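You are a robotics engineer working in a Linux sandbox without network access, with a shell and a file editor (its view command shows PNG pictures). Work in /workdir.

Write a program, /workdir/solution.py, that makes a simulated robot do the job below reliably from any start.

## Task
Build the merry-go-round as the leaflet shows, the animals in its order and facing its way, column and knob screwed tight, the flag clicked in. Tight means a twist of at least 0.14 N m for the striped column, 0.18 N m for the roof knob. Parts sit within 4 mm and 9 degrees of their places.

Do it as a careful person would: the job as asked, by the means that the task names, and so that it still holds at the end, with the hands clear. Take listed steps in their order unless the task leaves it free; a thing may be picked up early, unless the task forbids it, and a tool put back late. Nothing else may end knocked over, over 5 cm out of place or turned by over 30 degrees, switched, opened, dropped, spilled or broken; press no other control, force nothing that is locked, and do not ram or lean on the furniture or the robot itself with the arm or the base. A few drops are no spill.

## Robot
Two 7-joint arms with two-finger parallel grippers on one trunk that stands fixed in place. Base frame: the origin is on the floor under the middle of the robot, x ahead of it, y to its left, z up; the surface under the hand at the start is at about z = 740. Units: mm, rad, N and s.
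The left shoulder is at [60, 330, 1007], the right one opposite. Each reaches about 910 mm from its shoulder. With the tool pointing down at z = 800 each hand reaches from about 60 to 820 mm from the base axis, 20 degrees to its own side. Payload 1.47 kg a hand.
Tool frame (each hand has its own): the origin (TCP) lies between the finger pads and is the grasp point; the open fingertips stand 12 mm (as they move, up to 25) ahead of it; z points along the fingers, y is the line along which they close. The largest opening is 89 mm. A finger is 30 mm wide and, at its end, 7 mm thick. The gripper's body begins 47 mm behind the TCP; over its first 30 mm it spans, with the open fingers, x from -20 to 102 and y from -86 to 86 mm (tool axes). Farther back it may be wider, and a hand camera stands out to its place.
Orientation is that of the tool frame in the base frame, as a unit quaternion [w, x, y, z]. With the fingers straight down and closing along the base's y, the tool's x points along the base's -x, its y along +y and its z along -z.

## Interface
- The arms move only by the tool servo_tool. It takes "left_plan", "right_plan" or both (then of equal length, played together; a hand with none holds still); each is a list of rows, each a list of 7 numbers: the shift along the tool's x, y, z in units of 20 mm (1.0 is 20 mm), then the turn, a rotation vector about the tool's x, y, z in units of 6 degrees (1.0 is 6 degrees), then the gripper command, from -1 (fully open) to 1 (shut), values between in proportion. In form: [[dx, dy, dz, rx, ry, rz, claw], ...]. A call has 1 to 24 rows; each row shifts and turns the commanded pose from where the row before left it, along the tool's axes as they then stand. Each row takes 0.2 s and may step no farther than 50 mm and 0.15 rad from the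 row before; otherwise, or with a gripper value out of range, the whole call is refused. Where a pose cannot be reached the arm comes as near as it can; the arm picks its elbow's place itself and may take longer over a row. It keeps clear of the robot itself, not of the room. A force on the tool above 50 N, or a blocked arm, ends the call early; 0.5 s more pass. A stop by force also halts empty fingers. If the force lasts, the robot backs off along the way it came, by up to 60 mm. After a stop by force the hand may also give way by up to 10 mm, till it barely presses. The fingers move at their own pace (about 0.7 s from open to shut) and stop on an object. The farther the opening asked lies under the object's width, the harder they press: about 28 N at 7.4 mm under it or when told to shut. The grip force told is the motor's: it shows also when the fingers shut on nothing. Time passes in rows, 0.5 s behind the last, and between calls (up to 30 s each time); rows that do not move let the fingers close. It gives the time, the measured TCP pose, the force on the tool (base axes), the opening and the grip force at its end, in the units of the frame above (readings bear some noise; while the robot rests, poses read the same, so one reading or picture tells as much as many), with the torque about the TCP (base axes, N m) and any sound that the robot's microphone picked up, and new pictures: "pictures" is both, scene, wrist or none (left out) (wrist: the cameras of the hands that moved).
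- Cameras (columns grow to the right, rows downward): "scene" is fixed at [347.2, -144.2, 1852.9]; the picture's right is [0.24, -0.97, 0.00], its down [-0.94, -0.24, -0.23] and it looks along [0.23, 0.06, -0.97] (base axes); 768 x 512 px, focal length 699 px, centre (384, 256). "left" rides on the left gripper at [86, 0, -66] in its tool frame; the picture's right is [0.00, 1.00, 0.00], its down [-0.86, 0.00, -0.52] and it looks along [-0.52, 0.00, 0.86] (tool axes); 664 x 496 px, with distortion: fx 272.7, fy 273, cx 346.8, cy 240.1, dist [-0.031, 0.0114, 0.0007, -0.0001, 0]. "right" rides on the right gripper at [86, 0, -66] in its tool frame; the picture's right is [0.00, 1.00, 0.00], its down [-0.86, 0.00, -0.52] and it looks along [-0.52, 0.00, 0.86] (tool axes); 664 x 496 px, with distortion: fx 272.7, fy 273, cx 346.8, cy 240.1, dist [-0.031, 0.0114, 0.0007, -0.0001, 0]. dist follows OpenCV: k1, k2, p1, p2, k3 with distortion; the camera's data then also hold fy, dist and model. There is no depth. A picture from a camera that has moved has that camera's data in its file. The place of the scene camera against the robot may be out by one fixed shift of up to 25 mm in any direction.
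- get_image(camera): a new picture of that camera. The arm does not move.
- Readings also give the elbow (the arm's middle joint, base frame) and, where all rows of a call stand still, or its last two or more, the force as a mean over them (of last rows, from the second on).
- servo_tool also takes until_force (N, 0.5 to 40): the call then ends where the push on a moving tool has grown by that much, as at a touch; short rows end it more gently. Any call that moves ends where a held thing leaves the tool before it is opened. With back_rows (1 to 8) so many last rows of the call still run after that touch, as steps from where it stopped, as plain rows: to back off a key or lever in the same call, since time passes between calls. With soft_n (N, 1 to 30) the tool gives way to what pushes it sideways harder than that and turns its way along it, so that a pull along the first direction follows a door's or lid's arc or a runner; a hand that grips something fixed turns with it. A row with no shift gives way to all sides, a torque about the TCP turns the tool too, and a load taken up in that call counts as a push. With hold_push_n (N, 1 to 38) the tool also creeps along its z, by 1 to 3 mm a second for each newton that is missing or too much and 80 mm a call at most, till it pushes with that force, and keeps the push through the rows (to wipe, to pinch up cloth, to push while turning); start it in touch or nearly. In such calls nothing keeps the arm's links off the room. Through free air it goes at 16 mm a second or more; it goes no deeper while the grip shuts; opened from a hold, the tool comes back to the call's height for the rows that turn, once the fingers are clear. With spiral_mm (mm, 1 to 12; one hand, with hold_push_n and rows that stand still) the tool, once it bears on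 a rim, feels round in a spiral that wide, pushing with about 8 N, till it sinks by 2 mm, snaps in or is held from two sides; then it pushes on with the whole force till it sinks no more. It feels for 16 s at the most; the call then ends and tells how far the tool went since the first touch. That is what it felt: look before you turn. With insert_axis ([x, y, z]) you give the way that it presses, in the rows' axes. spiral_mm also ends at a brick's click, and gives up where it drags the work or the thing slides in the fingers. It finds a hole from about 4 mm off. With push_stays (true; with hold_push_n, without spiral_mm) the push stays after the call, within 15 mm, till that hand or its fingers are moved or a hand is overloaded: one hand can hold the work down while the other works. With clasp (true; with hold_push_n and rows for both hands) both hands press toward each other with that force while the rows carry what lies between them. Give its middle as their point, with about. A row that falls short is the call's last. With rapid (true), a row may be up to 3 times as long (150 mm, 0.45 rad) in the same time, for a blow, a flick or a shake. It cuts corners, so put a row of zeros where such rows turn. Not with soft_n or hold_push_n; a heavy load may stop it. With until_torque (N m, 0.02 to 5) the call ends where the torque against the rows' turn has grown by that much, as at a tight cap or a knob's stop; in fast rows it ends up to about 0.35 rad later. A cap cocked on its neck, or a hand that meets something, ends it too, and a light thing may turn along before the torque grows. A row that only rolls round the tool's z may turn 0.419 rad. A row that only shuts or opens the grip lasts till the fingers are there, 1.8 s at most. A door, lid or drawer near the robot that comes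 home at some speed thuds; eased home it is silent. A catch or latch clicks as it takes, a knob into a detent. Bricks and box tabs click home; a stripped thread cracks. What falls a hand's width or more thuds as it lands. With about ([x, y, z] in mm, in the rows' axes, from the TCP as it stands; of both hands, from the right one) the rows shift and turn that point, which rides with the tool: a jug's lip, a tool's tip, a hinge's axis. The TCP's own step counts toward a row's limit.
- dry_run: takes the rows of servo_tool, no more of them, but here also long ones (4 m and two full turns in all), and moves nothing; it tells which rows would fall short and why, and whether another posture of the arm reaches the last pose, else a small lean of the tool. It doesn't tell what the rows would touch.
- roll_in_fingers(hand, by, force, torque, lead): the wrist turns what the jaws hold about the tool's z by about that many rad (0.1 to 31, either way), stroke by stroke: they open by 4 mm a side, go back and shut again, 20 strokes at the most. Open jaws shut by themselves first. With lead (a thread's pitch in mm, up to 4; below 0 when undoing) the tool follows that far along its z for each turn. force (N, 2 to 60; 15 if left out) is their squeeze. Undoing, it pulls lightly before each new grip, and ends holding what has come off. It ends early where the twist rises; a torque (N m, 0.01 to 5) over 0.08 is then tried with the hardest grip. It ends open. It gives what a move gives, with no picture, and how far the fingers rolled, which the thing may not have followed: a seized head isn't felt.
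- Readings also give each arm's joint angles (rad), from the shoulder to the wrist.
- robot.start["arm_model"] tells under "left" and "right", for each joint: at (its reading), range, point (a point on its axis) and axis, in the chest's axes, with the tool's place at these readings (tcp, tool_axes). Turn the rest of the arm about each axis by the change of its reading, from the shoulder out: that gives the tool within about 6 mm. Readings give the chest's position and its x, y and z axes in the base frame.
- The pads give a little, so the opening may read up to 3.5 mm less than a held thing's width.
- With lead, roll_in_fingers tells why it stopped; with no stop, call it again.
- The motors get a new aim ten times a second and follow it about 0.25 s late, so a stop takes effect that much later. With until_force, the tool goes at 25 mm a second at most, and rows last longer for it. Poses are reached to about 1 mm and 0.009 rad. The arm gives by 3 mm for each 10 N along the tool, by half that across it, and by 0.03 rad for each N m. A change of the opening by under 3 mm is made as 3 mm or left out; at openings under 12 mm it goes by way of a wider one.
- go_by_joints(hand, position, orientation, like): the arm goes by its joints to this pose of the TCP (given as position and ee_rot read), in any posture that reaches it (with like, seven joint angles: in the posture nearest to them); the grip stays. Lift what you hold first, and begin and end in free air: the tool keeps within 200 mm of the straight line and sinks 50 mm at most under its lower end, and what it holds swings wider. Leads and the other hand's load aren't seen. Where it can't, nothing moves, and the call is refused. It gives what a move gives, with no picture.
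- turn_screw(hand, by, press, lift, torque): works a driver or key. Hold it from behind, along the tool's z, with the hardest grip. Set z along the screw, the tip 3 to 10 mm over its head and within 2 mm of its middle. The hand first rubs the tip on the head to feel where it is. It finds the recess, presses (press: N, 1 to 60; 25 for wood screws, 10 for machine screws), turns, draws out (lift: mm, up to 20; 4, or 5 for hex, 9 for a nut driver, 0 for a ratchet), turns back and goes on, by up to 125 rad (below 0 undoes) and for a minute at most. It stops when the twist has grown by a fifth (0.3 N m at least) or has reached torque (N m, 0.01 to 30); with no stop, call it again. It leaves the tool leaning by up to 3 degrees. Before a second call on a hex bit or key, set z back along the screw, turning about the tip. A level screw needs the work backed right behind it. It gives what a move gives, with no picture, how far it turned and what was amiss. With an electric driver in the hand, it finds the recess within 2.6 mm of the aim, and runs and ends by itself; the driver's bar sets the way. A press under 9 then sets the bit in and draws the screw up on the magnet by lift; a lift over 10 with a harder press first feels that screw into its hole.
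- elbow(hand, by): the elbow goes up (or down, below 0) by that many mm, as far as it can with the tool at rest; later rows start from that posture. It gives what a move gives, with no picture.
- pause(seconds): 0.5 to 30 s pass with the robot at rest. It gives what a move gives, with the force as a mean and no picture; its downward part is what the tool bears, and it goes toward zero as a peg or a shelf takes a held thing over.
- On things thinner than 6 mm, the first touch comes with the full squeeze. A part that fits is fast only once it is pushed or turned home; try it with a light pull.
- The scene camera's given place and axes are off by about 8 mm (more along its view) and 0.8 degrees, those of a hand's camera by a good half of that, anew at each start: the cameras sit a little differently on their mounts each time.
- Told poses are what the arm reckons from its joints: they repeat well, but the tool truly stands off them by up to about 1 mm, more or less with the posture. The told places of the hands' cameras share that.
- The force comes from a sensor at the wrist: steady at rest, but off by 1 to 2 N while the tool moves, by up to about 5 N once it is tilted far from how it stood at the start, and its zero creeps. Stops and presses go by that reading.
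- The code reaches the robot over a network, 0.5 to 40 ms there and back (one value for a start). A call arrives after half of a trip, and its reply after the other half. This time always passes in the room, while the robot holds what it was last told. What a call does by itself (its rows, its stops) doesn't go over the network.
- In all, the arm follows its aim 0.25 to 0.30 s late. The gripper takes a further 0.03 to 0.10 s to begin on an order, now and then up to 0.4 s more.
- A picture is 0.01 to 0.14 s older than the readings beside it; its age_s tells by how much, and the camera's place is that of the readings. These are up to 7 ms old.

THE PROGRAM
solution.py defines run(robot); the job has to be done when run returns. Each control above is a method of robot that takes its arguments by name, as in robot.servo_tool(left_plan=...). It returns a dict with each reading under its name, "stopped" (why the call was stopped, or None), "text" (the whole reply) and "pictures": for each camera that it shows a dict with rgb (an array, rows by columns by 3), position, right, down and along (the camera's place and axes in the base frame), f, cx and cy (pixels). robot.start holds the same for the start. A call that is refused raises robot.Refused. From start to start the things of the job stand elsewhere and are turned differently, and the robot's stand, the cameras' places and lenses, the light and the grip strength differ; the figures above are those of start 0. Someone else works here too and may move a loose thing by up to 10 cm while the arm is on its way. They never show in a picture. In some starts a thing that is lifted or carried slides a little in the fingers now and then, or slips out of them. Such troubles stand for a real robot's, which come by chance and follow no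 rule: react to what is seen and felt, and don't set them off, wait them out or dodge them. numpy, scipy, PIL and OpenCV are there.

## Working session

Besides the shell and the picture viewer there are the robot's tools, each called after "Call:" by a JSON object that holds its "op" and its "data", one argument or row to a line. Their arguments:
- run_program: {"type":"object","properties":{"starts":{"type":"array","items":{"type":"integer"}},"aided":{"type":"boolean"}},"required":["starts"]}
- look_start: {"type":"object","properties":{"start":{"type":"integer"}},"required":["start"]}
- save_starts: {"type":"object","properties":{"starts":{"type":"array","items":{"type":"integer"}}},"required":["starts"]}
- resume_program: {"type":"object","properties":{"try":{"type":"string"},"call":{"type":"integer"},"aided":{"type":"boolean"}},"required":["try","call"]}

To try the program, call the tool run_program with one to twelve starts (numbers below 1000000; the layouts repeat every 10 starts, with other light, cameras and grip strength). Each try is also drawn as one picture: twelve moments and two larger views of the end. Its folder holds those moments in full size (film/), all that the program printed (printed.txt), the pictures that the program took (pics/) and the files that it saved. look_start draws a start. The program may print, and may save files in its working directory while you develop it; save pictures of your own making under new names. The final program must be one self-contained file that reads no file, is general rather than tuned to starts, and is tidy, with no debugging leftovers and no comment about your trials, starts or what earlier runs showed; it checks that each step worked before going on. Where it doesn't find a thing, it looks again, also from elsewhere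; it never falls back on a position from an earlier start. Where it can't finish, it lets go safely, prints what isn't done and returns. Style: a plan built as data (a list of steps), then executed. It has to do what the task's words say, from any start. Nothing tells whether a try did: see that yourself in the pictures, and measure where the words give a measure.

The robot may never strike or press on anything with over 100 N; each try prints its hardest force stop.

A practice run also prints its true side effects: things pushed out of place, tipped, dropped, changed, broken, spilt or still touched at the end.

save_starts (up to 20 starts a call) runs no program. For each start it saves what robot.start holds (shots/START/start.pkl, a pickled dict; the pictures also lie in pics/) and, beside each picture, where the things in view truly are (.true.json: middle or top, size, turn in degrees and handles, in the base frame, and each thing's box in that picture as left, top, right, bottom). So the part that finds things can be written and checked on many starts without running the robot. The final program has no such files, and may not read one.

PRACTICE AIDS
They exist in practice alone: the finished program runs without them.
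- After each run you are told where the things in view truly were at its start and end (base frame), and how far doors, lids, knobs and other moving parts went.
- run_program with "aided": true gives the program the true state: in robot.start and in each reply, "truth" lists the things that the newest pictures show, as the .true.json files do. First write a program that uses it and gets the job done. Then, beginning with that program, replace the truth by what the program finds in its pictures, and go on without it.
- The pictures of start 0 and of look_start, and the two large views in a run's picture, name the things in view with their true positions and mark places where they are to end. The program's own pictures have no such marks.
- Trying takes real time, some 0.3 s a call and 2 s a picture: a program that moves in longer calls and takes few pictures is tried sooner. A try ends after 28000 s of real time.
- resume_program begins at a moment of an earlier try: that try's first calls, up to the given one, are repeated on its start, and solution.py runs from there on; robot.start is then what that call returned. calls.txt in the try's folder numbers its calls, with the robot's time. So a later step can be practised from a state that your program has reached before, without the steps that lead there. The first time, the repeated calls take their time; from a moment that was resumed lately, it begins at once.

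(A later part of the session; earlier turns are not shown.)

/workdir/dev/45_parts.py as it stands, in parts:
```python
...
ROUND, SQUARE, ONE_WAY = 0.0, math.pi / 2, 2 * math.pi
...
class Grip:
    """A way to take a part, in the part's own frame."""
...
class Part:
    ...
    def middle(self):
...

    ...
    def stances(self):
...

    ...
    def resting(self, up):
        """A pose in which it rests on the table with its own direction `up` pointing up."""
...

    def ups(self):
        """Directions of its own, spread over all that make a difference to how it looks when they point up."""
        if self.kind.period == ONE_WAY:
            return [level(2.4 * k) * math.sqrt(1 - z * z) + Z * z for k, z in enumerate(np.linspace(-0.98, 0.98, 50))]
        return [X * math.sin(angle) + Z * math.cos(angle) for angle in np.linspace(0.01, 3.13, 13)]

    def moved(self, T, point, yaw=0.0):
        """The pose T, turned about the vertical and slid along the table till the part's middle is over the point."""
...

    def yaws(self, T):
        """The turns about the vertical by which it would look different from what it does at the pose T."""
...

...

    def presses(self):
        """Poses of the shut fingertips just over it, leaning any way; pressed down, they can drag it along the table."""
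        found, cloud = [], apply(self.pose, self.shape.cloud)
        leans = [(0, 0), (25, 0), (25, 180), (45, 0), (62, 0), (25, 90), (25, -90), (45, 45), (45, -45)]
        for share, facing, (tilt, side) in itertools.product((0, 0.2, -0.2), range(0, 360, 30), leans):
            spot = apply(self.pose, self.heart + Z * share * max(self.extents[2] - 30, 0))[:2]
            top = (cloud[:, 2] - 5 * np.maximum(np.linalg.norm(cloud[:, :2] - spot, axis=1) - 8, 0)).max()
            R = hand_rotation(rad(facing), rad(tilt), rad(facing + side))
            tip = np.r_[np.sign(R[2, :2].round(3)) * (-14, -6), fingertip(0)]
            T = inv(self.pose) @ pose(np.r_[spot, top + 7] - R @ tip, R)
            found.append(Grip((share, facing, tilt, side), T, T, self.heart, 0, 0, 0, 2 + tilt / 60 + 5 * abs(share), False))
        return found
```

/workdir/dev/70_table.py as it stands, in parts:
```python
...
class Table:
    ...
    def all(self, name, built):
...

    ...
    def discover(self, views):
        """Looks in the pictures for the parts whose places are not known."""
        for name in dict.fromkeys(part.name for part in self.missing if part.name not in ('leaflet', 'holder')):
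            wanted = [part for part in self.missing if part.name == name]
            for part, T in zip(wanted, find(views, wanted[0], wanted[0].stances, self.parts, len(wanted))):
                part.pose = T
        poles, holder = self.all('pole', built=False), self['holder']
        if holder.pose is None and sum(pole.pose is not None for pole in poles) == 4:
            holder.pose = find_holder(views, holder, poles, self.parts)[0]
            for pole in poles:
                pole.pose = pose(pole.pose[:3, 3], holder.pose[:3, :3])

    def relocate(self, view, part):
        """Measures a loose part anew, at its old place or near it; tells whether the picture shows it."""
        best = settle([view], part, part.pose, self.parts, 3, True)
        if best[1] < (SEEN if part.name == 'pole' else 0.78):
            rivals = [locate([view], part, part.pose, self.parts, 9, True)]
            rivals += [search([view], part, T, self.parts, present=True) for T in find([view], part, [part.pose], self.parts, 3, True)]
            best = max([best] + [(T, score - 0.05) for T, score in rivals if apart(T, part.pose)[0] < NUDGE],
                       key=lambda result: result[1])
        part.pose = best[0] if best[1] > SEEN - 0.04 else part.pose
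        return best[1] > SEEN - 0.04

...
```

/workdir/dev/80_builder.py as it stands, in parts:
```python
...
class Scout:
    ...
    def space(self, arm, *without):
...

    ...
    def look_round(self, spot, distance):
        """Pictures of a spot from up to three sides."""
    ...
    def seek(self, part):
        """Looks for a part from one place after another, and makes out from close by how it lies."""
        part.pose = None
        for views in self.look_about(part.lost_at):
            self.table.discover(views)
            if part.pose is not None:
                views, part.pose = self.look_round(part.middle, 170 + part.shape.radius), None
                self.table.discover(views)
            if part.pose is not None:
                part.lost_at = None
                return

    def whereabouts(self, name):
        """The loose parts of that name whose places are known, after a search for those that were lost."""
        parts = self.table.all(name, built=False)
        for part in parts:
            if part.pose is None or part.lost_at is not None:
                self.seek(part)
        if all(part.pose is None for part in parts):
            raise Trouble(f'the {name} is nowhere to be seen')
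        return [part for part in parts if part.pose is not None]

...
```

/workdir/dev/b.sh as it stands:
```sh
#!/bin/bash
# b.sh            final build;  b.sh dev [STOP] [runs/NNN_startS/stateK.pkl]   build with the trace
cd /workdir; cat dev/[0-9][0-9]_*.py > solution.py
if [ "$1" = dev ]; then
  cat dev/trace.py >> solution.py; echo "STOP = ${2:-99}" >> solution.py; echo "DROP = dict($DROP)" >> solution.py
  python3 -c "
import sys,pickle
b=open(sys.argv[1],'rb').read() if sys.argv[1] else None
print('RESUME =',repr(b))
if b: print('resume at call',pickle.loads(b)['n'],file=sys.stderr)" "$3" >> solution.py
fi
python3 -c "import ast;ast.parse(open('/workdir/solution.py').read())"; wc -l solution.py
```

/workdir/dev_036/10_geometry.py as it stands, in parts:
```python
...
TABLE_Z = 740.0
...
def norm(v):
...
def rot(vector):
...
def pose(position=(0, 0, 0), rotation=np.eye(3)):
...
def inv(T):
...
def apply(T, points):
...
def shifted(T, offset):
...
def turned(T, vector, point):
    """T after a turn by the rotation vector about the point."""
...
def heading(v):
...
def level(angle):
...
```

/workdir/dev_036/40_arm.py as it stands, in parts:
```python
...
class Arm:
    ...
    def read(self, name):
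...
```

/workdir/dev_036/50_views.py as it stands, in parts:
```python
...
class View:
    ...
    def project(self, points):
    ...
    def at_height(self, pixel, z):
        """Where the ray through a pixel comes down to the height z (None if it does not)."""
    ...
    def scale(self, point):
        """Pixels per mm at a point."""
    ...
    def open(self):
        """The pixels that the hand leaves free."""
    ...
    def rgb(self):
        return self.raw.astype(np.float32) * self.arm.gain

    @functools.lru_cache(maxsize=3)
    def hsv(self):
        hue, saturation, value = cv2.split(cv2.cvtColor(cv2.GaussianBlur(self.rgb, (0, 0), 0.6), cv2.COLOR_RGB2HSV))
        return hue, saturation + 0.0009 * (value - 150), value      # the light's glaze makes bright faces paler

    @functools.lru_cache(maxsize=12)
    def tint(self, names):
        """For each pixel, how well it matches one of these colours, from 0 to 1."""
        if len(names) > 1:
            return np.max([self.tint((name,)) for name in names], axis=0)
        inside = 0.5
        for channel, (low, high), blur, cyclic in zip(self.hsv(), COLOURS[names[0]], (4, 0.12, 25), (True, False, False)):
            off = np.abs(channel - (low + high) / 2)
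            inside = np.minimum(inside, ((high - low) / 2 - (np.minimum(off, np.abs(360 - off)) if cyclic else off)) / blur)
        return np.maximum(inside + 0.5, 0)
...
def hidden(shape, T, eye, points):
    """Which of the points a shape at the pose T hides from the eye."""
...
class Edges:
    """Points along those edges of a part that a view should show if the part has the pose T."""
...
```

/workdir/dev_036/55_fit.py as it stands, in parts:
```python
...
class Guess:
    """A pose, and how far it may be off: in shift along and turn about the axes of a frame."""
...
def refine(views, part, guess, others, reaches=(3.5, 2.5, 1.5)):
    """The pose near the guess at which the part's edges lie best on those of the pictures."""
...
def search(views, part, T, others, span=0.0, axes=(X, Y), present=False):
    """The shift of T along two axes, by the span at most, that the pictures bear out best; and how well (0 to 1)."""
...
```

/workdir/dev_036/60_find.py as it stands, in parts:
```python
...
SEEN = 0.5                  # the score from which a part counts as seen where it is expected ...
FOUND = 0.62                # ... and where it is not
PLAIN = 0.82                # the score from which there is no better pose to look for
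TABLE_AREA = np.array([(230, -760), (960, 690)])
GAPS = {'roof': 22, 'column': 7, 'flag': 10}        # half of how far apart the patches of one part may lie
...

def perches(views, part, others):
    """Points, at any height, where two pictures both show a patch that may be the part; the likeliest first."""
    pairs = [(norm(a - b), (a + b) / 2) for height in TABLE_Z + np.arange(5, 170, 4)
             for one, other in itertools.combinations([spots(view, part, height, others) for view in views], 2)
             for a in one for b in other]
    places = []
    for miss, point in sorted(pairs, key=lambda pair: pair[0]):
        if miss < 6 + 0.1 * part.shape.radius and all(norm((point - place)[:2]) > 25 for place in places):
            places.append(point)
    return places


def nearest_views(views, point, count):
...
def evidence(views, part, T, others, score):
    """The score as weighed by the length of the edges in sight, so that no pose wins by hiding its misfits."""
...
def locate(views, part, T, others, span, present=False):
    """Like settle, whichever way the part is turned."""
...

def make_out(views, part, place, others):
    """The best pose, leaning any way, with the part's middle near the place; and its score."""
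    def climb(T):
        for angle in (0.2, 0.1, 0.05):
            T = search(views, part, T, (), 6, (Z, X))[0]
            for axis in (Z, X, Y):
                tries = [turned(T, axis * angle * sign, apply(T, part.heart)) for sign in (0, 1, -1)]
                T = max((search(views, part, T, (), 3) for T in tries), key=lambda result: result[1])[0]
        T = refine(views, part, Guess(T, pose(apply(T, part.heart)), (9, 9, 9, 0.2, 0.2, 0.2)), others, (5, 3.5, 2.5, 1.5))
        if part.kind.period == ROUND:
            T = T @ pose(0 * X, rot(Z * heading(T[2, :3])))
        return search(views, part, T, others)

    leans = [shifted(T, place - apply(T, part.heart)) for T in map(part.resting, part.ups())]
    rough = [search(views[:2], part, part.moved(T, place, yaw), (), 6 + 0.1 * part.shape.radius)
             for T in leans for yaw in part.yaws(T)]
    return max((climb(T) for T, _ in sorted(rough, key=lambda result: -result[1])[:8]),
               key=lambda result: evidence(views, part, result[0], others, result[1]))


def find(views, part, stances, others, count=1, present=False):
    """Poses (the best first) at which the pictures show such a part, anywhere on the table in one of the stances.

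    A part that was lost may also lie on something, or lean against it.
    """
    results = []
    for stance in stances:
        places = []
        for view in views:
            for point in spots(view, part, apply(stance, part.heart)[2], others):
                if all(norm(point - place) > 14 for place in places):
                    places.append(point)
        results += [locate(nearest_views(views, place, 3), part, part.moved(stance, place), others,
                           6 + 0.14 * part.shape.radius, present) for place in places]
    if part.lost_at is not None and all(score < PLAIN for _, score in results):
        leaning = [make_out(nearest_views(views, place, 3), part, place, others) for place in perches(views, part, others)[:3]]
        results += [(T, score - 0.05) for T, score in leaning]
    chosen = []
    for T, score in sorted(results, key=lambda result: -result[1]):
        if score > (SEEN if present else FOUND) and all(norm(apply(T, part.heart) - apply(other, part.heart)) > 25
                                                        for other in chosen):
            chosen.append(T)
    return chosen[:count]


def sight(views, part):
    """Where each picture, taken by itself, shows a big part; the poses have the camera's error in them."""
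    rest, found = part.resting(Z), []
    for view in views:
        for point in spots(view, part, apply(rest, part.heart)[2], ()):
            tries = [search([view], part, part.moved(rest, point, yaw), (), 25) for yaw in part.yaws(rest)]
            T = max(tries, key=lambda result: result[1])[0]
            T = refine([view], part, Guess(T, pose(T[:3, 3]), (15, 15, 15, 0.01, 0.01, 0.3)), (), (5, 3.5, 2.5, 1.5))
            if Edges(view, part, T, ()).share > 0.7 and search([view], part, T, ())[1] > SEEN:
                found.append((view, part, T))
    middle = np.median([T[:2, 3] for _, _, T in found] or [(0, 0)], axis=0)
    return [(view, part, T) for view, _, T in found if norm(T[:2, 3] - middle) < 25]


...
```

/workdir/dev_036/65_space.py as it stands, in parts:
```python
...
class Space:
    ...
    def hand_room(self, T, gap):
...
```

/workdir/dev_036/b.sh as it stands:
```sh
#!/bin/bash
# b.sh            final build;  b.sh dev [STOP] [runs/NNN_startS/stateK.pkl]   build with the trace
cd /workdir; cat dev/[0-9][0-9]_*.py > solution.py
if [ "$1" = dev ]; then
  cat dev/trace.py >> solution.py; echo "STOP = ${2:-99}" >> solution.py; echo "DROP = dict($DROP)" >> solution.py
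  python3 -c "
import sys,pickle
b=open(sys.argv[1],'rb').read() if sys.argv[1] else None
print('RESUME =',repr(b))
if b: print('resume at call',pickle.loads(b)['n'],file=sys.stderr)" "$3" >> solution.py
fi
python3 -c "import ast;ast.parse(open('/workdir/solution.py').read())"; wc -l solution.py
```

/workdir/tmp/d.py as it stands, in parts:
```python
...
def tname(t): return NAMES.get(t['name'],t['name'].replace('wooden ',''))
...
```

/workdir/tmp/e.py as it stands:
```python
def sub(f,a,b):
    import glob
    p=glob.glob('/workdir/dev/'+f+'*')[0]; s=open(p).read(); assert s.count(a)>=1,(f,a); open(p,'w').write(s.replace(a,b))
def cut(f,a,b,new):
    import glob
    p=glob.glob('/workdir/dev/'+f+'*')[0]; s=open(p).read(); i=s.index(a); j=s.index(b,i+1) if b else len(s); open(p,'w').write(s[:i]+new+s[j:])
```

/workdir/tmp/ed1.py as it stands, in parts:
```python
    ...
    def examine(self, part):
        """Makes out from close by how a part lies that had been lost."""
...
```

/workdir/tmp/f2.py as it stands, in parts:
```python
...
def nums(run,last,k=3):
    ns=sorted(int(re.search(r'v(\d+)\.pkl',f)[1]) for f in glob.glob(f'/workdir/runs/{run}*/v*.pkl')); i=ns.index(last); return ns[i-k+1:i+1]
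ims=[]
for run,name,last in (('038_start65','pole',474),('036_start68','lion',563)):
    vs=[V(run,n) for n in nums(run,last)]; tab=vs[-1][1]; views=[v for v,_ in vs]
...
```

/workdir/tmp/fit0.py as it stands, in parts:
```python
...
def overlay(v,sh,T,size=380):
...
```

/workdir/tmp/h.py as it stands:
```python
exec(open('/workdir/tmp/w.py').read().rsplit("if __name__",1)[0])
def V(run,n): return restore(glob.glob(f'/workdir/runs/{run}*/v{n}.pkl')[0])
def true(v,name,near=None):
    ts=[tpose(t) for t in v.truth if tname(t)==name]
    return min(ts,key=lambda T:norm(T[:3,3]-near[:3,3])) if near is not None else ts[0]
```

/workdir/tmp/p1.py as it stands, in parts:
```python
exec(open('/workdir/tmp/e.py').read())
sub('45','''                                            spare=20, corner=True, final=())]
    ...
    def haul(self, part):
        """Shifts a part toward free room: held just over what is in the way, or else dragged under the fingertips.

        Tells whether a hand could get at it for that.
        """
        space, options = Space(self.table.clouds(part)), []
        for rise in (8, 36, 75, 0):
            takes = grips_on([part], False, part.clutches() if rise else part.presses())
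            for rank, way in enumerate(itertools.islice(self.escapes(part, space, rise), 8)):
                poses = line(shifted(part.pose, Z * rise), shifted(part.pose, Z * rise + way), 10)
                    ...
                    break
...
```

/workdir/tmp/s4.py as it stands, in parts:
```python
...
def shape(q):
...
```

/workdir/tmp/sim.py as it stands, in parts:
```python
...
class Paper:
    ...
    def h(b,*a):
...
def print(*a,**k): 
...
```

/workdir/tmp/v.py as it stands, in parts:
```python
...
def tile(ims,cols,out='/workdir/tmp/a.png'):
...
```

View /workdir/tmp/a.png

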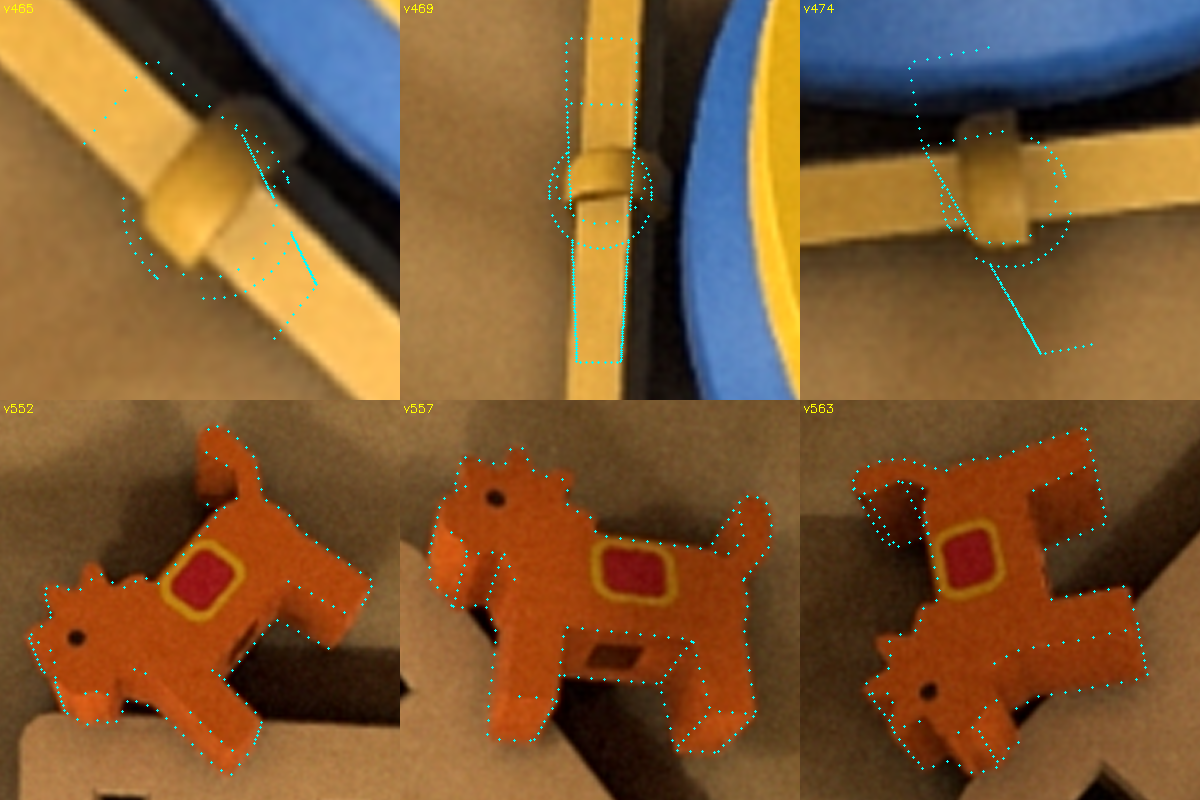

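```bash
cd /workdir && cat > tmp/p2.py <<'E'
exec(open('/workdir/tmp/e.py').read())
cut('60','def make_out(','def find(','''def polish(views, part, T, others, present=False):
    """The best pose near T, free to lean and to rise; and its score."""
    for angle in (0.2, 0.1, 0.05):
        T = search(views, part, T, (), 6, (Z, X), present)[0]
        for axis in (Z, X, Y):
            tries = [turned(T, axis * angle * sign, apply(T, part.heart)) for sign in (0, 1, -1)]
            T = max((search(views, part, T, (), 3, present=present) for T in tries), key=lambda result: result[1])[0]
    T = refine(views, part, Guess(T, pose(apply(T, part.heart)), (9, 9, 9, 0.2, 0.2, 0.2)), others, (5, 3.5, 2.5, 1.5))
    if part.kind.period == ROUND:
        T = T @ pose(0 * X, rot(Z * heading(T[2, :3])))
    return search(views, part, T, others, present=present)


def make_out(views, part, place, others):
    """The best pose, leaning any way, with the part's middle near the place; and its score."""
    leans = sorted(map(part.resting, part.ups()), key=lambda T: apply(T, part.heart)[2])
    leans = leans[:3] + [T for T in leans[3:] if apply(T, part.heart)[2] < place[2] + 15]
    rough = [search(views[:2], part, part.moved(shifted(T, place - apply(T, part.heart)), place, yaw), (),
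                    6 + 0.1 * part.shape.radius) for T in leans for yaw in part.yaws(T)]
    return max((polish(views, part, T, others) for T, _ in sorted(rough, key=lambda result: -result[1])[:8]),
               key=lambda result: evidence(views, part, result[0], others, result[1]))


''')
sub('45','''        return [X * math.sin(angle) + Z * math.cos(angle) for angle in np.linspace(0.01, 3.13, 13)]''',
'''        return [level(roll) * math.sin(angle) + Z * math.cos(angle)
                for roll in {0, self.kind.period / 2} for angle in np.linspace(0.01, 3.13, 13)]''')
cut('80','''            if part.pose is not None:
                views, part.pose = self.look_round''','''    def whereabouts''','''            if part.pose is not None and self.table.examine(self.look_round(part.middle, 170 + part.shape.radius), part):
                part.lost_at = None
                return

''')
sub('70','''    def relocate(self''','''    def examine(self, views, part):
        """Makes out in pictures from close by how a part lies that was found from afar; tells whether it is there."""
        rough, part.pose = part.pose, None
        self.discover(views)
        if part.pose is None and views:
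            T, score = polish(views, part, rough, self.parts, True)
            part.pose = T if score > FOUND else None
        return part.pose is not None

    def relocate(self''')
sub('45',"(25, 90), (25, -90), (45, 45), (45, -45)]","(20, 90), (20, -90), (38, 90), (38, -90), (45, 45), (45, -45)]")
sub('45',"(0, 0.2, -0.2)","(0, 0.35, -0.35)")
sub('45',"2 + tilt / 60 + 5 * abs(share)","2 + tilt / 60 + 2 * abs(share)")
sub('45','''    def presses(self):''','''    def presses(self, space):''')
sub('45','''            T = inv(self.pose) @ pose(np.r_[spot, top + 7] - R @ tip, R)
            found.append(Grip((share, facing, tilt, side), T, T, self.heart, 0, 0, 0, 2 + tilt / 60 + 2 * abs(share), False))
''','''            touch = pose(np.r_[spot, top] - R @ tip, R)
            T, room = inv(self.pose) @ shifted(touch, Z * 7), space.hand_room(touch, 0)
            if room > 7:
                found.append(Grip((share, facing, tilt, side), T, T, self.heart, 0, 0, 0,
                                  1.5 + 16 / room + tilt / 60 + 2 * abs(share), False))
''')
sub('80','part.presses()','part.presses(space)')
E
python3 tmp/p2.py; OMP_NUM_THREADS=1 python3 tmp/g1.py;  OMP_NUM_THREADS=1 python3 tmp/f2.py | grep -v '^v'; OMP_NUM_THREADS=1 python3 tmp/f1.py; dev/b.sh dev 7 tmp/state.pkl
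```

```text
036_start60 [681.  56. 749.] [(np.float64(4.6), 'left', (300, 46, 0, 25, 0, 0), 36, array([-157.,  124.,    0.])), (np.float64(5.5), 'left', (300, 46, 0, 25, 0, 0), 75, array([-157.,  124.,    0.])), (np.float64(4.0), 'left', (0, 270, 0, 0), 0, array([-27.,  96.,   0.]))]
3.2 s
036_start65 [544.  70. 748.] [(np.float64(5.2), 'right', (0.35, 30, 38, -90), 0, array([-142.,   48.,    0.]))]
13.3 s
036_start61 [ 816. -230.  756.] [(np.float64(3.5), 'right', (0, 90, 20, -90), 0, array([-78.,  63.,   0.]))]
2.7 s
036_start63 [ 714. -144.  753.] [(np.float64(3.0), 'right', (80, 29, 0, 25, 0, 0), 8, array([-118., -161.,    0.])), (np.float64(5.6), 'right', (80, 29, 0, 42, 0, 0), 36, array([-122.,  -88.,    0.])), (np.float64(4.4), 'right', (80, 29, 0, 25, 0, 0), 75, array([-162., -117.,    0.])), (np.float64(3.2), 'right', (0, 0, 20, 90), 0, array([-162., -117.,    0.]))]
4.3 s
036_start68 [800. 340. 763.] [(np.float64(3.3), 'left', (340, 69, 0, 25, 0, 0), 8, array([ 31., -95.,   0.])), (np.float64(3.4), 'left', (300, 71, 0, 25, 0, 0), 36, array([-162., -118.,    0.])), (np.float64(4.3), 'left', (300, 71, 0, 25, 0, 0), 75, array([-162., -118.,    0.])), (np.float64(3.5), 'left', (0, 30, 25, 0), 0, array([-162., -118.,    0.]))]
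1.4 s
prior 0.5060842063047164 0.6830595718735616
[[540.  73. 749.]]
0.49161452715914356 [539.61928654  71.41419878 747.9507822 ]
prior 0.7763169088996948 0.8023953975005497
[[785. 325. 773.]]
0.7839344245188724 [800.43700131 339.5754006  763.00240899]
035_start55 elephant [367, 370] true [737.0, 236.0, 772.0] 90 -124.0 perches [[735.0, 231.0, 785.0]]
   off [-0.3  0.6 -0.1] up [-0.    1.    0.01] score 0.91 15s
034_start47 elephant [591, 595, 598] true [604.0, 266.0, 761.0] 164 108.0 perches [[607.0, 266.0, 765.0]]
   off [ 0.9  0.6 -0. ] up [ 0.27 -0.   -0.96] score 0.7 34s
   off [ 0.9  0.6 -0.2] up [ 0.27 -0.   -0.96] score 0.7 34s
034_start35 lion [539, 542] true [862.0, 354.0, 750.0] 90 150.0 perches []
   off [ 0.7 -1.2 -0.1] up [0. 1. 0.] score 0.83 1s
030_start7 pole [327, 330] true [575.0, -220.0, 805.0] 93 -62.0 perches []
2325 solution.pyresume at call 327
```

Call:
{"op": "resume_program", "data": {
  "try": "036_start65",
  "call": 327,
  "aided": true
}}

```text
start 65: the program ran to its end; ended at 944 s after 139 calls; force stops 0; side effects: none; picture: runs/039_start65/film.png
truly, at the start (base frame, mm): merry-go-round base middle [590.0, -30.0, 783.0], turned -90.0 degrees; bearing ring middle [354.0, -335.0, 744.0], turned -97.0 degrees; round platform middle [570.0, 187.0, 756.0], turned -3.0 degrees; square pole middle [752.0, 299.0, 805.0], turned -92.0 degrees; wooden pony middle [378.0, 306.0, 773.0], turned -96.0 degrees; square pole middle [750.0, 244.0, 805.0], turned -92.0 degrees; wooden elephant middle [572.0, 476.0, 770.0], turned 58.0 degrees; square pole middle [749.0, 189.0, 805.0], turned -92.0 degrees; wooden rabbit middle [580.0, 374.0, 774.0], turned 179.0 degrees; square pole middle [747.0, 134.0, 805.0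], turned -92.0 degrees; wooden lion middle [717.0, 412.0, 768.0], turned 101.0 degrees; striped roof middle [599.0, -286.0, 763.0], turned -100.0 degrees; crown ring middle [429.0, -85.0, 744.0], turned 70.0 degrees; striped column middle [411.0, -396.0, 756.0], turned 120.0 degrees; roof knob middle [728.0, -430.0, 753.0], turned 78.0 degrees; peg flag middle [771.0, -238.0, 745.0], turned 157.0 degrees
truly, at the end (base frame, mm): merry-go-round base middle [590.0, -30.0, 783.0], turned -92.0 degrees; round platform middle [590.0, -30.0, 796.0], turned -23.0 degrees; square pole middle [529.0, -4.0, 840.0], turned -113.0 degrees; wooden pony middle [378.0, 306.0, 773.0], turned -96.0 degrees; square pole middle [650.0, -55.0, 840.0], turned 157.0 degrees; wooden elephant middle [572.0, 476.0, 770.0], turned 58.0 degrees; square pole middle [564.0, -90.0, 840.0], turned 67.0 degrees; wooden rabbit middle [580.0, 374.0, 774.0], turned 179.0 degrees; square pole middle [616.0, 31.0, 840.0], turned -113.0 degrees; wooden lion middle [717.0, 412.0, 768.0], turned 101.0 degrees; striped roof middle [599.0, -286.0, 763.0], turned -100.0 degrees; crown ring middle [429.0, -85.0, 744.0], turned 70.0 degrees; striped column middle [590.0, -30.0, 891.0], turned 179.0 degrees; roof knob middle [728.0, -430.0, 753.0], turned 78.0 degrees; peg flag middle [771.0, -238.0, 745.0], turned 157.0 degrees; merry-go-round leaflet middle [918.0, 40.0, 873.0], turned -98.0 degrees
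```

```bash
cd /workdir && cat dev/25_shapes.py | sed -n 20,79p; cat > tmp/f3.py <<'E'
exec(open('/workdir/tmp/h.py').read())
vs=[V('030_start7',n) for n in (327,330)]; tab=vs[0][1]; views=[v for v,_ in vs]
t=max([t for t in views[0].truth if tname(t)=='pole'],key=lambda t:t['tilt']); print(t['centre'],t['yaw'])
part=next((p for p in tab.parts if p.name=='pole' and p.pose is None),None) or min([p for p in tab.parts if p.name=='pole'],key=lambda p:norm(p.middle-t['centre']))
part.pose=None; part.lost_at=X; t0=time.time(); P=tab['platform'].pose
st=shifted(part.stances[-1],Z*(P[2,3]+17-TABLE_Z)); res=[]
for x,y in itertools.product(range(-84,85,24),repeat=2):
    if 25<math.hypot(x,y)<95: res.append(locate(views,part,part.moved(st,P[:3,3]+(x,y,0)),tab.parts,13,True))
print(len(res),time.time()-t0)
res.sort(key=lambda r:-r[1])
for T,s in res[:8]: print(round(s,2),apply(T,part.heart).round(),round(evidence(views,part,T,tab.parts,s),1))
tile([overlay(v,[(part,T)],300) for T,s in res[:4] for v in views],4)
E
OMP_NUM_THREADS=1 python3 tmp/f3.py
```

```text
}

HOLE_RADIUS = 66.0          # of the ring of square holes in the platform
POLE_FOOT = 2.5             # how high over the platform's underside a pole stands
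POLE_PITCH = 55.0           # of the poles in their holder
LEAN = rad(29)              # of the leaflet
POLE = (bar([(0, 0), (5, 0), (5, 112.1), (3.5, 113.6), (0, 113.6)])
        + lathe([(0, 34.2), (7.5, 34.2), (8.8, 37), (8.8, 41), (0, 41)], 24))


def ring_shape(outer, bore):
    return Shape(lathe([(bore, 0), (outer, 0), (outer, 7.3), (bore, 7.3), (bore, 0)]))


def hole(slot):
    """The frame of one of the platform's holes in the platform's own; its x points outward."""
    return pose(level(slot * math.pi / 2) * HOLE_RADIUS, rot(Z * slot * math.pi / 2))


@functools.cache
def platform_shape(taken=()):
    """The platform, with poles in the holes that are taken."""
    corners = [(x * 5.3, y * 5.3, 16) for x, y in ((1, -1), (1, 1), (-1, 1), (-1, -1))]
    rims = [edge for slot in range(4) if slot not in taken for edge in square_rim(apply(hole(slot), corners))]
    poles = [apply(shifted(hole(slot), Z * POLE_FOOT), face) for slot in taken for face in POLE]
    return Shape(lathe([(9.5, 0), (92, 0), (92, 16), (21, 16), (21, 32.1), (9.5, 32.1), (9.5, 0)], 64) + poles, rims)


def animal_shape(outline):
    x, z = np.array([p for p in outline if -15.5 < p[0] < 12.5 and 30 < p[1] < 47.1][::-1]).T
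    corners = [(a * 5.25, b * 5.25, np.interp(a * 5.25, x, z)) for a, b in ((1, -1), (1, 1), (-1, 1), (-1, -1))]
    return Shape(slab(outline, 19.7), square_rim(corners))


def leaflet_shape(width=420, height=297):
    top = (height * math.sin(LEAN), height * math.cos(LEAN))
    shape = Shape(slab([(0, 0), (3, 0), (top[0] + 3, top[1]), top], width))
    shape.cloud = np.array([(share * top[0] + back * (1 - share), y, share * top[1]) for back in (0, 60, 120)
                            for y in np.linspace(-width / 2, width / 2, 45) for share in np.linspace(0, 1, 32)])
    return shape


SHAPES = {
    'base': Shape(lathe([(0, 0), (99.8, 0), (99.8, 19.4), (89.6, 31.5), (0, 31.5)], 64)
                  + lathe([(9, 31.5), (9, 71.3), (6.5, 74.3), (4, 74.3), (4, 85), (3, 86), (0, 86)], 24)),
    'bearing ring': ring_shape(24.1, 9.5),
    'platform': platform_shape(),
    'column': Shape(lathe([(0, 0), (16.1, 0), (16.1, 89.6), (3.7, 89.6), (3.7, 151.6), (2.7, 152.6), (0, 152.6)], 32)),
    'pole': Shape(POLE),
    'roof': Shape(lathe([(4.4, 0), (96, 0), (96, 9.2), (17.9, 30.5), (17.9, 45), (4.4, 45), (4.4, 0)], 60)),
    'crown ring': ring_shape(21, 4.5),
    'knob': Shape(lathe([(0, 0), (14.7, 0), (14.7, 19.7), (10.8, 24.8), (3.1, 24.8), (3.1, 18), (0, 18)], 36)),
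    'flag': Shape(lathe([(0, 0), (3, 0), (3, 11.3), (8, 11.3), (8, 26.3), (2.5, 26.3), (2.5, 61), (0, 61)], 24)
                  + slab([(2.5, 41.5), (32.5, 50.25), (2.5, 59)], 1.5)),
    'holder': Shape(slab([(-135, 0), (135, 0), (135, 22), (-135, 22)], 50)),
    'leaflet': leaflet_shape(),
    **{name: animal_shape(outline) for name, outline in OUTLINES.items()},
}


[575.0, -220.0, 805.0] -62.0
48 25.316177368164062
0.81 [ 575. -221.  805.] 24.9
0.81 [ 575. -221.  805.] 24.9
0.81 [ 575. -221.  805.] 24.9
0.56 [ 604. -206.  805.] 14.9
0.53 [ 656. -148.  805.] 7.1
0.51 [ 605. -205.  805.] 12.2
0.5 [ 598. -195.  805.] 11.1
0.48 [ 644. -167.  805.] 7.1
```

View /workdir/tmp/a.png

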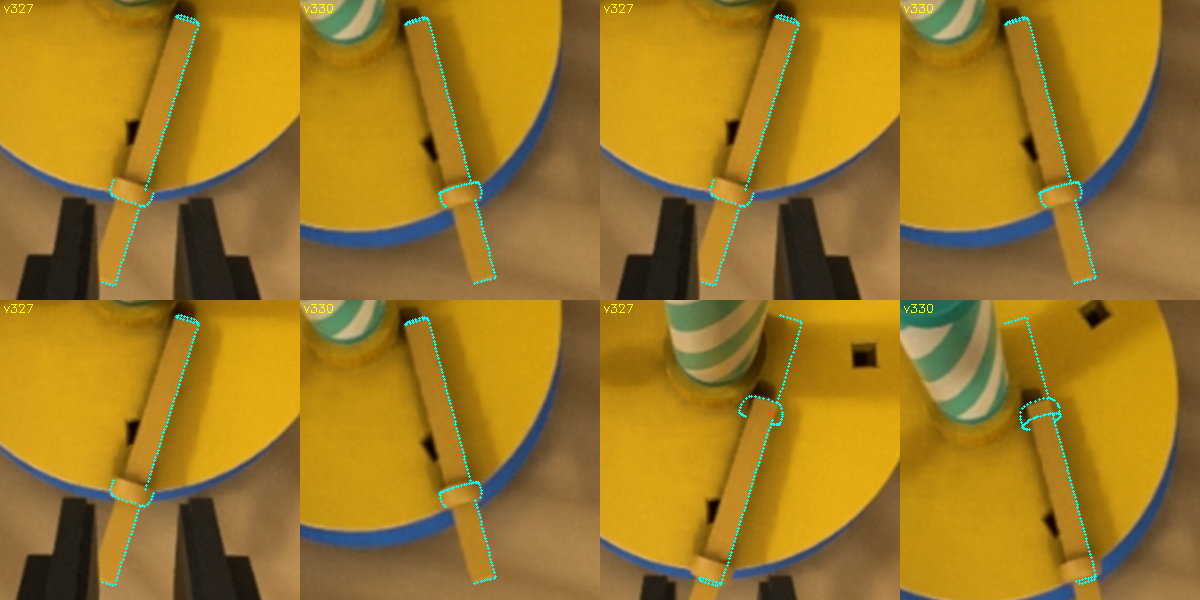

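```bash
cd /workdir && cat > tmp/p3.py <<'E'
exec(open('/workdir/tmp/e.py').read())
cut('60','@functools.lru_cache(maxsize=12)\ndef patches','def perches(','''def silhouette(view, parts):
    """The pixels that these parts cover."""
    mask = np.zeros_like(view.open)
    for part in parts:
        for triangle in view.project(apply(part.pose, part.shape.triangles)).clip(-3e3, 3e3):
            cv2.fillConvexPoly(mask, triangle.round().astype(np.int32), 1)
    return cv2.dilate(mask, np.ones((5, 5), np.uint8)) > 0


@functools.lru_cache(maxsize=12)
def patches(view, part, neighbours=()):
    """The middle and the length, in pixels, of each patch of the part's colour that lies outside its neighbours."""
    mask = ((view.tint(part.kind.colours[:1]) > 0.5) * view.open * ~silhouette(view, neighbours)).astype(np.uint8)
    size = 2 * round(view.scale(np.r_[view.eye[:2, 3], TABLE_Z]) * GAPS.get(part.name, 1)) + 1
    mask = cv2.morphologyEx(mask, cv2.MORPH_OPEN, np.ones((3, 3), np.uint8)) if neighbours else mask
    mask = cv2.morphologyEx(mask, cv2.MORPH_CLOSE, cv2.getStructuringElement(cv2.MORPH_ELLIPSE, (size, size)))
    contours = cv2.findContours(mask, cv2.RETR_EXTERNAL, cv2.CHAIN_APPROX_NONE)[0]
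    return [(pixel, max(sides)) for pixel, sides, _ in (cv2.minAreaRect(c) for c in contours if len(c) >= 14)]


def spots(view, part, height, others):
    """Where at that height the middle of the part may be, judged by the patches of its colour."""
    found, eye, colour = [], view.eye[:3, 3], part.kind.colours[0]
    others = [other for other in others if other is not part and other.pose is not None]
    alike = tuple(other for other in others if colour in other.kind.colours or other.name == 'holder')
    for pixel, length in dict.fromkeys(patches(view, part) + (patches(view, part, alike) if part.lost_at is not None else [])):
        point, behind = view.at_height(pixel, height), view.at_height(pixel, TABLE_Z)
        if point is None or (point[:2] < TABLE_AREA[0]).any() or (point[:2] > TABLE_AREA[1]).any():
            continue
        if 0.6 * part.extents[1] < length / view.scale(point) < 1.45 * part.extents[2] + 8 and not any(
                norm(other.middle - point) < 22 and other.name != 'holder'
                or hidden(other.shape, other.pose, eye, [behind if colour in other.kind.colours else point])[0]
                for other in others):
            found.append(point)
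    return found


''')
sub('60','''def sight(views, part):''','''def find_on_platform(views, pole, platform, others):
    """The pose of a pole that lies on the platform, where only its edges show; None if there is none."""
    views = [view for view in nearest_views(views, platform.middle, 3) if view.scale(platform.middle) > 0.7]
    stance = shifted(pole.resting(pole.kind.falls[0]), Z * (platform.middle[2] - TABLE_Z))
    results = [locate(views, pole, pole.moved(stance, platform.middle + (x, y, 0)), others, 13, True)
               for x, y in itertools.product(range(-84, 85, 24), repeat=2) if 25 < math.hypot(x, y) < 95]
    T, score = max(results, key=lambda result: evidence(views, pole, result[0], others, result[1]))
    return T if score > FOUND + 0.05 else None


def sight(views, part):''')
sub('70','''        poles, holder = self.all('pole', built=False), self['holder']
''','''        poles, holder = self.all('pole', built=False), self['holder']
        for pole in poles:
            if pole.pose is None and pole.lost_at is not None and self['platform'].built:
                pole.pose = find_on_platform(views, pole, self['platform'], self.parts)
''')
E
python3 tmp/p3.py; cat > tmp/f4.py <<'E'
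exec(open('/workdir/tmp/h.py').read())
def nums(run,last,k=3):
    ns=sorted(int(re.search(r'v(\d+)\.pkl',f)[1]) for f in glob.glob(f'/workdir/runs/{run}*/v*.pkl')); i=ns.index(last); return ns[i-k+1:i+1]
for run,name,last,k in (('038_start65','pole',474,3),('036_start68','lion',563,3),('036_start68','lion',607,3),('030_start7','pole',330,2)):
    vs=[V(run,n) for n in nums(run,last,k)]; tab=vs[-1][1]; views=[v for v,_ in vs]; t0=time.time()
    t=max([t for t in views[0].truth if tname(t)==name],key=lambda t:t['tilt'])
    part=next((p for p in tab.parts if p.name==name and p.pose is None),None) or min([p for p in tab.parts if p.name==name],key=lambda p:norm(p.middle-t['centre']))
    part.lost_at=X; part.built=False; rough=part.pose; part.pose=None; tab.discover(views); a=part.pose is not None
    if not a: part.pose=rough; tab.examine(views,part)
    print(run,name,a,part.pose is not None and (apply(part.pose,part.shape.middle)-t['centre']).round(1),round(time.time()-t0))
E
OMP_NUM_THREADS=1 python3 tmp/f4.py; cat tmp/sim.py | head -120
```

```text
038_start65 pole False [-1.7  1.1 -0.6] 44
036_start68 lion False [-0.6 -1.4 -1. ] 52
036_start68 lion True [-0.7 -1.4 -0.8] 42
030_start7 pole True [-21.  -13.6 -21.8] 7
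# paper simulator: sim.py MODE seeds...   MODE letters: f = full motion, m = parts moved, d = drops, v = verbose
import os; os.environ['UPTO']='99'
exec(open('/workdir/tmp/d.py').read())
import traceback
MODE=sys.argv[1]
RUNS={0:'034_start30',1:'031_start1',2:'034_start32',3:'030_start3',4:'030_start4',5:'034_start35',6:'034_start36',7:'034_start47',8:'031_start8',9:'034_start39'}
S=types.SimpleNamespace()
class Refused(Exception): pass
LIM=np.array([[-3.054,3.054],[-2.02,2.05],[-3.054,3.054],[0.4,3.15],[-3.054,3.054],[-1.65,3.1],[-3.054,3.054]])
def track(K,q,T):
    q=q.copy()
    for i in range(12):
        F,points,axes=K.forward(q[None]); e=np.r_[(T[:3,3]-F[0,:3,3])/200,rotvec(T@inv(F[0]))]
        if norm(e)<3e-3: return q,True
        J=np.c_[np.cross(axes[0],F[0,:3,3]-points[0])/200,axes[0]]
        q=np.clip(q+np.linalg.solve(J@J.T+1e-3*np.eye(7),J@e),*LIM.T)
    return q,norm(e)<0.02
class Paper:
    Refused=Refused
    def __init__(s,start):
        s.start=start; s.r=dict(start); s.K={k:Kinematics(start,k) for k in ('left','right')}; s.width=0; s.rows=0
        s.T={k:pose(start[k+'_position'],Rotation.from_quat(np.roll(start[k+'_ee_rot'],-1)).as_matrix()) for k in s.K}
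    def put(s,k,T,q,text=''):
        s.T[k]=T; s.r=dict(s.r,text=text,stopped=None); s.r[k+'_position']=T[:3,3]; s.r[k+'_ee_rot']=np.roll(Rotation.from_matrix(T[:3,:3]).as_quat(),1); s.r[k+'_joint angles']=q
        s.r[k+'_elbow']=s.K[k].forward(np.array([q]))[1][0,3]; return s.r
    def play(s,kw,real):
        k='left' if 'left_plan' in kw else 'right'; T=s.T[k]; q=np.array(s.r[k+'_joint angles']); short=False; rows=kw[k+'_plan']
        if not 0<len(rows)<25: raise Refused('rows')
        for n,row in enumerate(rows):
            row=np.array(row)
            if real and (norm(row[:3])*20>50.01 or norm(row[3:6])*rad(6)>0.1501): raise Refused('step')
            N=T@pose(row[:3]*20,rot(row[3:6]*rad(6)))
            if 'f' in MODE:
                for P in line(T,N,50): q,ok=track(s.K[k],q,P); short|=not ok
            T=N
        if 'f' not in MODE: q=s.K[k].solve([T])[0][0]
        return k,T,q,short
    def dry_run(s,**kw): return dict(text='would fall short' if s.play(kw,0)[3] else 'ok')
    def servo_tool(s,**kw):
        if kw.get('until_force')==3: return dict(s.r,stopped='force')
        k,T,q,short=s.play(kw,1); s.rows+=len(kw[k+'_plan'])
        if short: T=s.K[k].forward(q[None])[0][0]; say('SHORT',k)
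        r=s.put(k,T,q,'out of reach' if short else 'heard: snap' if kw.get('until_force')==12 else '')
        want=(1-kw[k+'_plan'][-1][6])/2*FULL_GAP; r[k+'_finger_gap']=max(want,s.width) if want<1 else want; return r
    def elbow(s,hand,by):
        q=s.K[hand].solve([s.T[hand]])[0][0]; old=np.array(s.r[hand+'_joint angles']); q[6]=old[6]+wrap(q[6]-old[6])
        return s.put(hand,s.T[hand],q if np.abs(q-old)[4:].max()<1.5 and abs(q[6])<3.05 else old)
    def go_by_joints(s,hand,position,orientation,like): say('swing'); return s.put(hand,pose(position,Rotation.from_quat(np.roll(orientation,-1)).as_matrix()),np.array(like))
    def roll_in_fingers(s,hand,**k):
        r=s.put(hand,shifted(s.T[hand],-5*Z),s.r[hand+'_joint angles'],'fingers rolled: 30 rose to the torque'); r[hand+'_finger_gap']=45; return r
def say(*a):
    S.log.append(' '.join(map(str,a)))
    if 'v' in MODE: print('   ',*a,flush=True)
PIC=np.zeros((496,664,3),np.float32)
def look(arm):
    v=View.__new__(View); v.arm,v.tool,v.gap=arm,arm.tool,arm.gap; v.raw=PIC; v.K=np.array([[273,0,340],[0,273,245],[0,0,1.]]); v.distortion=np.zeros(5)
    v.told=arm.tool@pose(CAMERA,np.c_[(0,1,0),(-.857,0,-.515),(-.515,0,.857)]); return v
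Arm.look=look
def discover(tab,views):
    for p in tab.missing:
        if p in S.truth and views: p.pose=S.truth[p]
Table.discover=discover; Table.relocate=lambda *a:True; Table.review=lambda *a:None; Table.track_toy=lambda *a,**k:True; Table.track_upright=lambda *a:0.9; Table.track_load=lambda *a:(0,0)
Builder.starts_thread=lambda *a:True
_lose=Part.lose
def lose(p): S.truth[p]=p.pose; _lose(p)
Part.lose=lose
def scatter(tab,p,near,radius,stances):
    for _ in range(300):
        spot=near+radius*np.sqrt(S.rng.random())*level(S.rng.random()*7); T=p.moved(stances[S.rng.integers(len(stances))],spot,S.rng.random()*7 if len(stances)>1 or radius>100 else 0)
        pts=np.vstack(tab.clouds(p)); pts=pts[pts[:,2]<800]
        if 280<spot[0]<880 and abs(spot[1])<640 and cKDTree(pts[:,:2]).query(apply(T,p.shape.cloud)[:,:2])[0].min()>5 and apply(inv(tab['leaflet'].pose),spot)[0]<0 or spot[1]>300 and spot[0]<880 and cKDTree(pts[:,:2]).query(apply(T,p.shape.cloud)[:,:2])[0].min()>30: return T
    return p.pose
def fmt(p): return f'{p.middle[:2].round()} up{p.pose[2,:3].round(1)} z{round(np.degrees(heading(p.pose[:,2])))} x{round(np.degrees(heading(p.pose[:,0])))}'
_pick=Builder.pick
def pick(b,arm,p,g):
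    b.arms[0].robot.width=g.width; say('pick',p.name,arm.side[0],g.name); _pick(b,arm,p,g)
    if S.drop.get(p.name):
        S.drop[p.name]-=1; arm.load=None; b.arms[0].robot.width=0; arm.set_gap(0); p.lose(); p.pose=S.truth[p]
        st=p.stances; w=st+st[1:3]*3*(p.name in RIDERS)
        if p.name=='pole': w=st[1:]
        if p.name=='column': w=st[:1]
        p.pose=scatter(b.table,p,p.middle,220,w); say('DROP',p.name,fmt(p)); p.lose(); raise Dropped('dropped')
Builder.pick=pick
def wrapped(name,f=lambda *a:''):
    g=getattr(Builder,name)
    def h(b,*a):
        r=g(b,*a); say(name,f(r,*a)); return r
    setattr(Builder,name,h)
wrapped('spin',lambda r,a:round(np.degrees(a))); wrapped('haul',lambda r,p:r); wrapped('relay',lambda r,p,*a:f'{r} {fmt(p)}'); wrapped('arrange',lambda r,t,s:f'{s.part} {r.cost:.1f}')
_set=Builder.set_down
def set_down(b,arm,site): _set(b,arm,site); b.arms[0].robot.width=0
Builder.set_down=set_down
_servo=Arm.servo
def servo(arm,poses,**k):
    b=S.b
    if 'f' in MODE and len(poses)>2 and 'hold_push_n' not in k and k.get('until_force') not in (12,3):
        sp=b.space(arm); room=min(sp.hand_room(T,max(arm.gap,1)) for T in poses)
        if room<1.5:
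            T=min(poses,key=lambda T:sp.hand_room(T,max(arm.gap,1))); d,n=min((box_distances(hand_boxes(arm.gap),apply(inv(T),apply(p.pose,p.shape.cloud))).min(),p.name) for p in b.table.parts if p.pose is not None and p is not arm.load)
            if room!=0: say('CLOSE',round(room,1),arm.side,T[:3,3].round(),n,round(d,1),[round(sp.hand_room(T,max(arm.gap,1))) for T in poses])
    if arm.load and len(poses)>6: S.high.append(max(apply(T@arm.hold,arm.load.heart)[2] for T in poses[:10]))
    return _servo(arm,poses,**k)
Arm.servo=servo
_glide=Builder.glide
def glide(b,arm,goal):
    r=_glide(b,arm,goal)
    if not r and 'g' in MODE:
        sp=b.space(arm); f=lambda T:f'{T[:3,3].round()} z{T[:3,2].round(1)} x{T[:3,0].round(1)} q{arm.joints.solve([T])[0][0].round(1)} s{arm.joints.solve([T])[1][0]:.1f} room {sp.room(arm,[T]):.0f} up {[len(list(ways_up(arm,T,z,sp))) for z in FLOORS]}'
        say('NOGLIDE routes',len(list(routes(arm,goal,sp))),'q',arm.read('joint angles').round(1),'\n      from',f(arm.aim),'\n      to',f(goal))
    return r
Builder.glide=glide
def print(*a,**k): 
    import builtins
    if k.pop('flush',0): builtins.print(*a,flush=True)
    else: say('MSG',*a)
for seed in map(int,sys.argv[2:]):
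    lay=seed%10; S.rng=np.random.default_rng(seed); S.log=[]; S.truth={}; S.high=[]; t0=time.time()
    st=pickle.load(open(f'/workdir/runs/{RUNS[lay]}/state0.pkl','rb')); R=Paper(pickle.load(open(f'/workdir/shots/{lay}/start.pkl','rb'))); S.b=b=Builder(R)
    for p,v in zip(b.table.parts,st['parts']): p.pose,p.built,p.slot=v
    S.drop={s.part:1 for s in PLAN if 'd' in MODE and S.rng.random()<0.6}
```

```bash
cd /workdir && cat > tmp/p4.py <<'E'
exec(open('/workdir/tmp/e.py').read())
cut('60','def find_on_platform(','def sight(','')
sub('70','''        for pole in poles:
            if pole.pose is None and pole.lost_at is not None and self['platform'].built:
                pole.pose = find_on_platform(views, pole, self['platform'], self.parts)
''','')
sub('60','''def find(views, part, stances''','''def on_platform(views, pole, platform, others):
    """Poses, with their scores, at which a pole may lie on the platform; against that, only its edges show."""
    views = [view for view in nearest_views(views, platform.middle, 3) if view.scale(platform.middle) > 0.7]
    stance = shifted(pole.resting(pole.kind.falls[0]), Z * (platform.middle[2] - TABLE_Z))
    return [locate(views, pole, pole.moved(stance, platform.middle + (x, y, 0)), others, 13, True)
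            for x, y in itertools.product(range(-84, 85, 24), repeat=2) if 25 < math.hypot(x, y) < 95]


def find(views, part, stances''')
cut('60','''    if part.lost_at is not None and all(score < PLAIN''','''        if score > (SEEN if present''','''
    def weight(result):
        return result[1] if part.lost_at is None else evidence(views, part, result[0], others, result[1])

    def plain(T, score):
        return score > PLAIN and max(Edges(view, part, T, others).share for view in views) > 0.8

    if part.lost_at is not None and not any(plain(*result) for result in results):
        odd = [make_out(nearest_views(views, place, 3), part, place, others) for place in perches(views, part, others)[:3]]
        for other in others:
            odd += on_platform(views, part, other, others) if (part.name, other.name) == ('pole', 'platform') else []
        results += [(T, score - 0.05) for T, score in odd]
    chosen = []
    for T, score in sorted(results, key=weight, reverse=True):
''')
E
python3 tmp/p4.py; OMP_NUM_THREADS=1 python3 tmp/f4.py; sed -n 120,150p tmp/sim.py
```

```text
038_start65 pole True [  50.4 -200.    56.3] 20
036_start68 lion False [-0.6 -1.4 -1. ] 53
036_start68 lion True [-0.7 -1.4 -0.8] 45
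030_start7 pole True [ 0.3 -0.8 -0.5] 33
    S.drop={s.part:1 for s in PLAN if 'd' in MODE and S.rng.random()<0.6}
    if 'm' in MODE:
        for p in b.table.parts:
            if p.name not in ('leaflet','holder','pole','base') and S.rng.random()<0.5: p.pose=scatter(b.table,p,p.middle,100,[p.pose])
    res='ok'; fails=[]
    for step in PLAN:
        n=len(S.log)
        try: ok=b.carry_out(step)
        except Exception: ok=False; res=traceback.format_exc()[-700:]
        if not ok:
            p=b.table.all(step.part,False)[0] if b.table.all(step.part,False) else None
            fails.append(step.part+' '+(fmt(p) if p and p.pose is not None else '')+' '+' | '.join(list(dict.fromkeys(S.log[n:]))[:7]))
            pickle.dump(dict(step=PLAN.index(step),parts=[(q.pose,q.built,q.slot) for q in b.table.parts]),open(f'/workdir/tmp/fail{seed}_{step.part[:4]}.pkl','wb'))
            if p is None: break
            site=b.sites(step)[0]; p.pose,p.built,p.slot=shifted(site.pose,-Z*step.thread),True,site.slot; b.failures.clear()
    b.stand_clear()
    count=lambda w:sum(l.startswith(w) for l in S.log)
    print(seed,res,{w:count(w) for w in ('DROP','relay True','haul True','spin','swing','SHORT','CLOSE','MSG') if count(w)},'worst',max([float(l.split()[-1]) for l,m in zip(S.log,S.log[1:]) if l.startswith('arrange') and m.startswith('pick')]),f'rows {R.rows} high {np.mean(S.high):.0f} {time.time()-t0:.0f}s',flush=True)
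    for f in fails: print('    FAIL',f[:420],flush=True)
    for l in dict.fromkeys(l for l in S.log if l.startswith(('CLOSE','MSG')) and 'dropped' not in l and 'cannot be picked' not in l): print('    ',l,flush=True)
```

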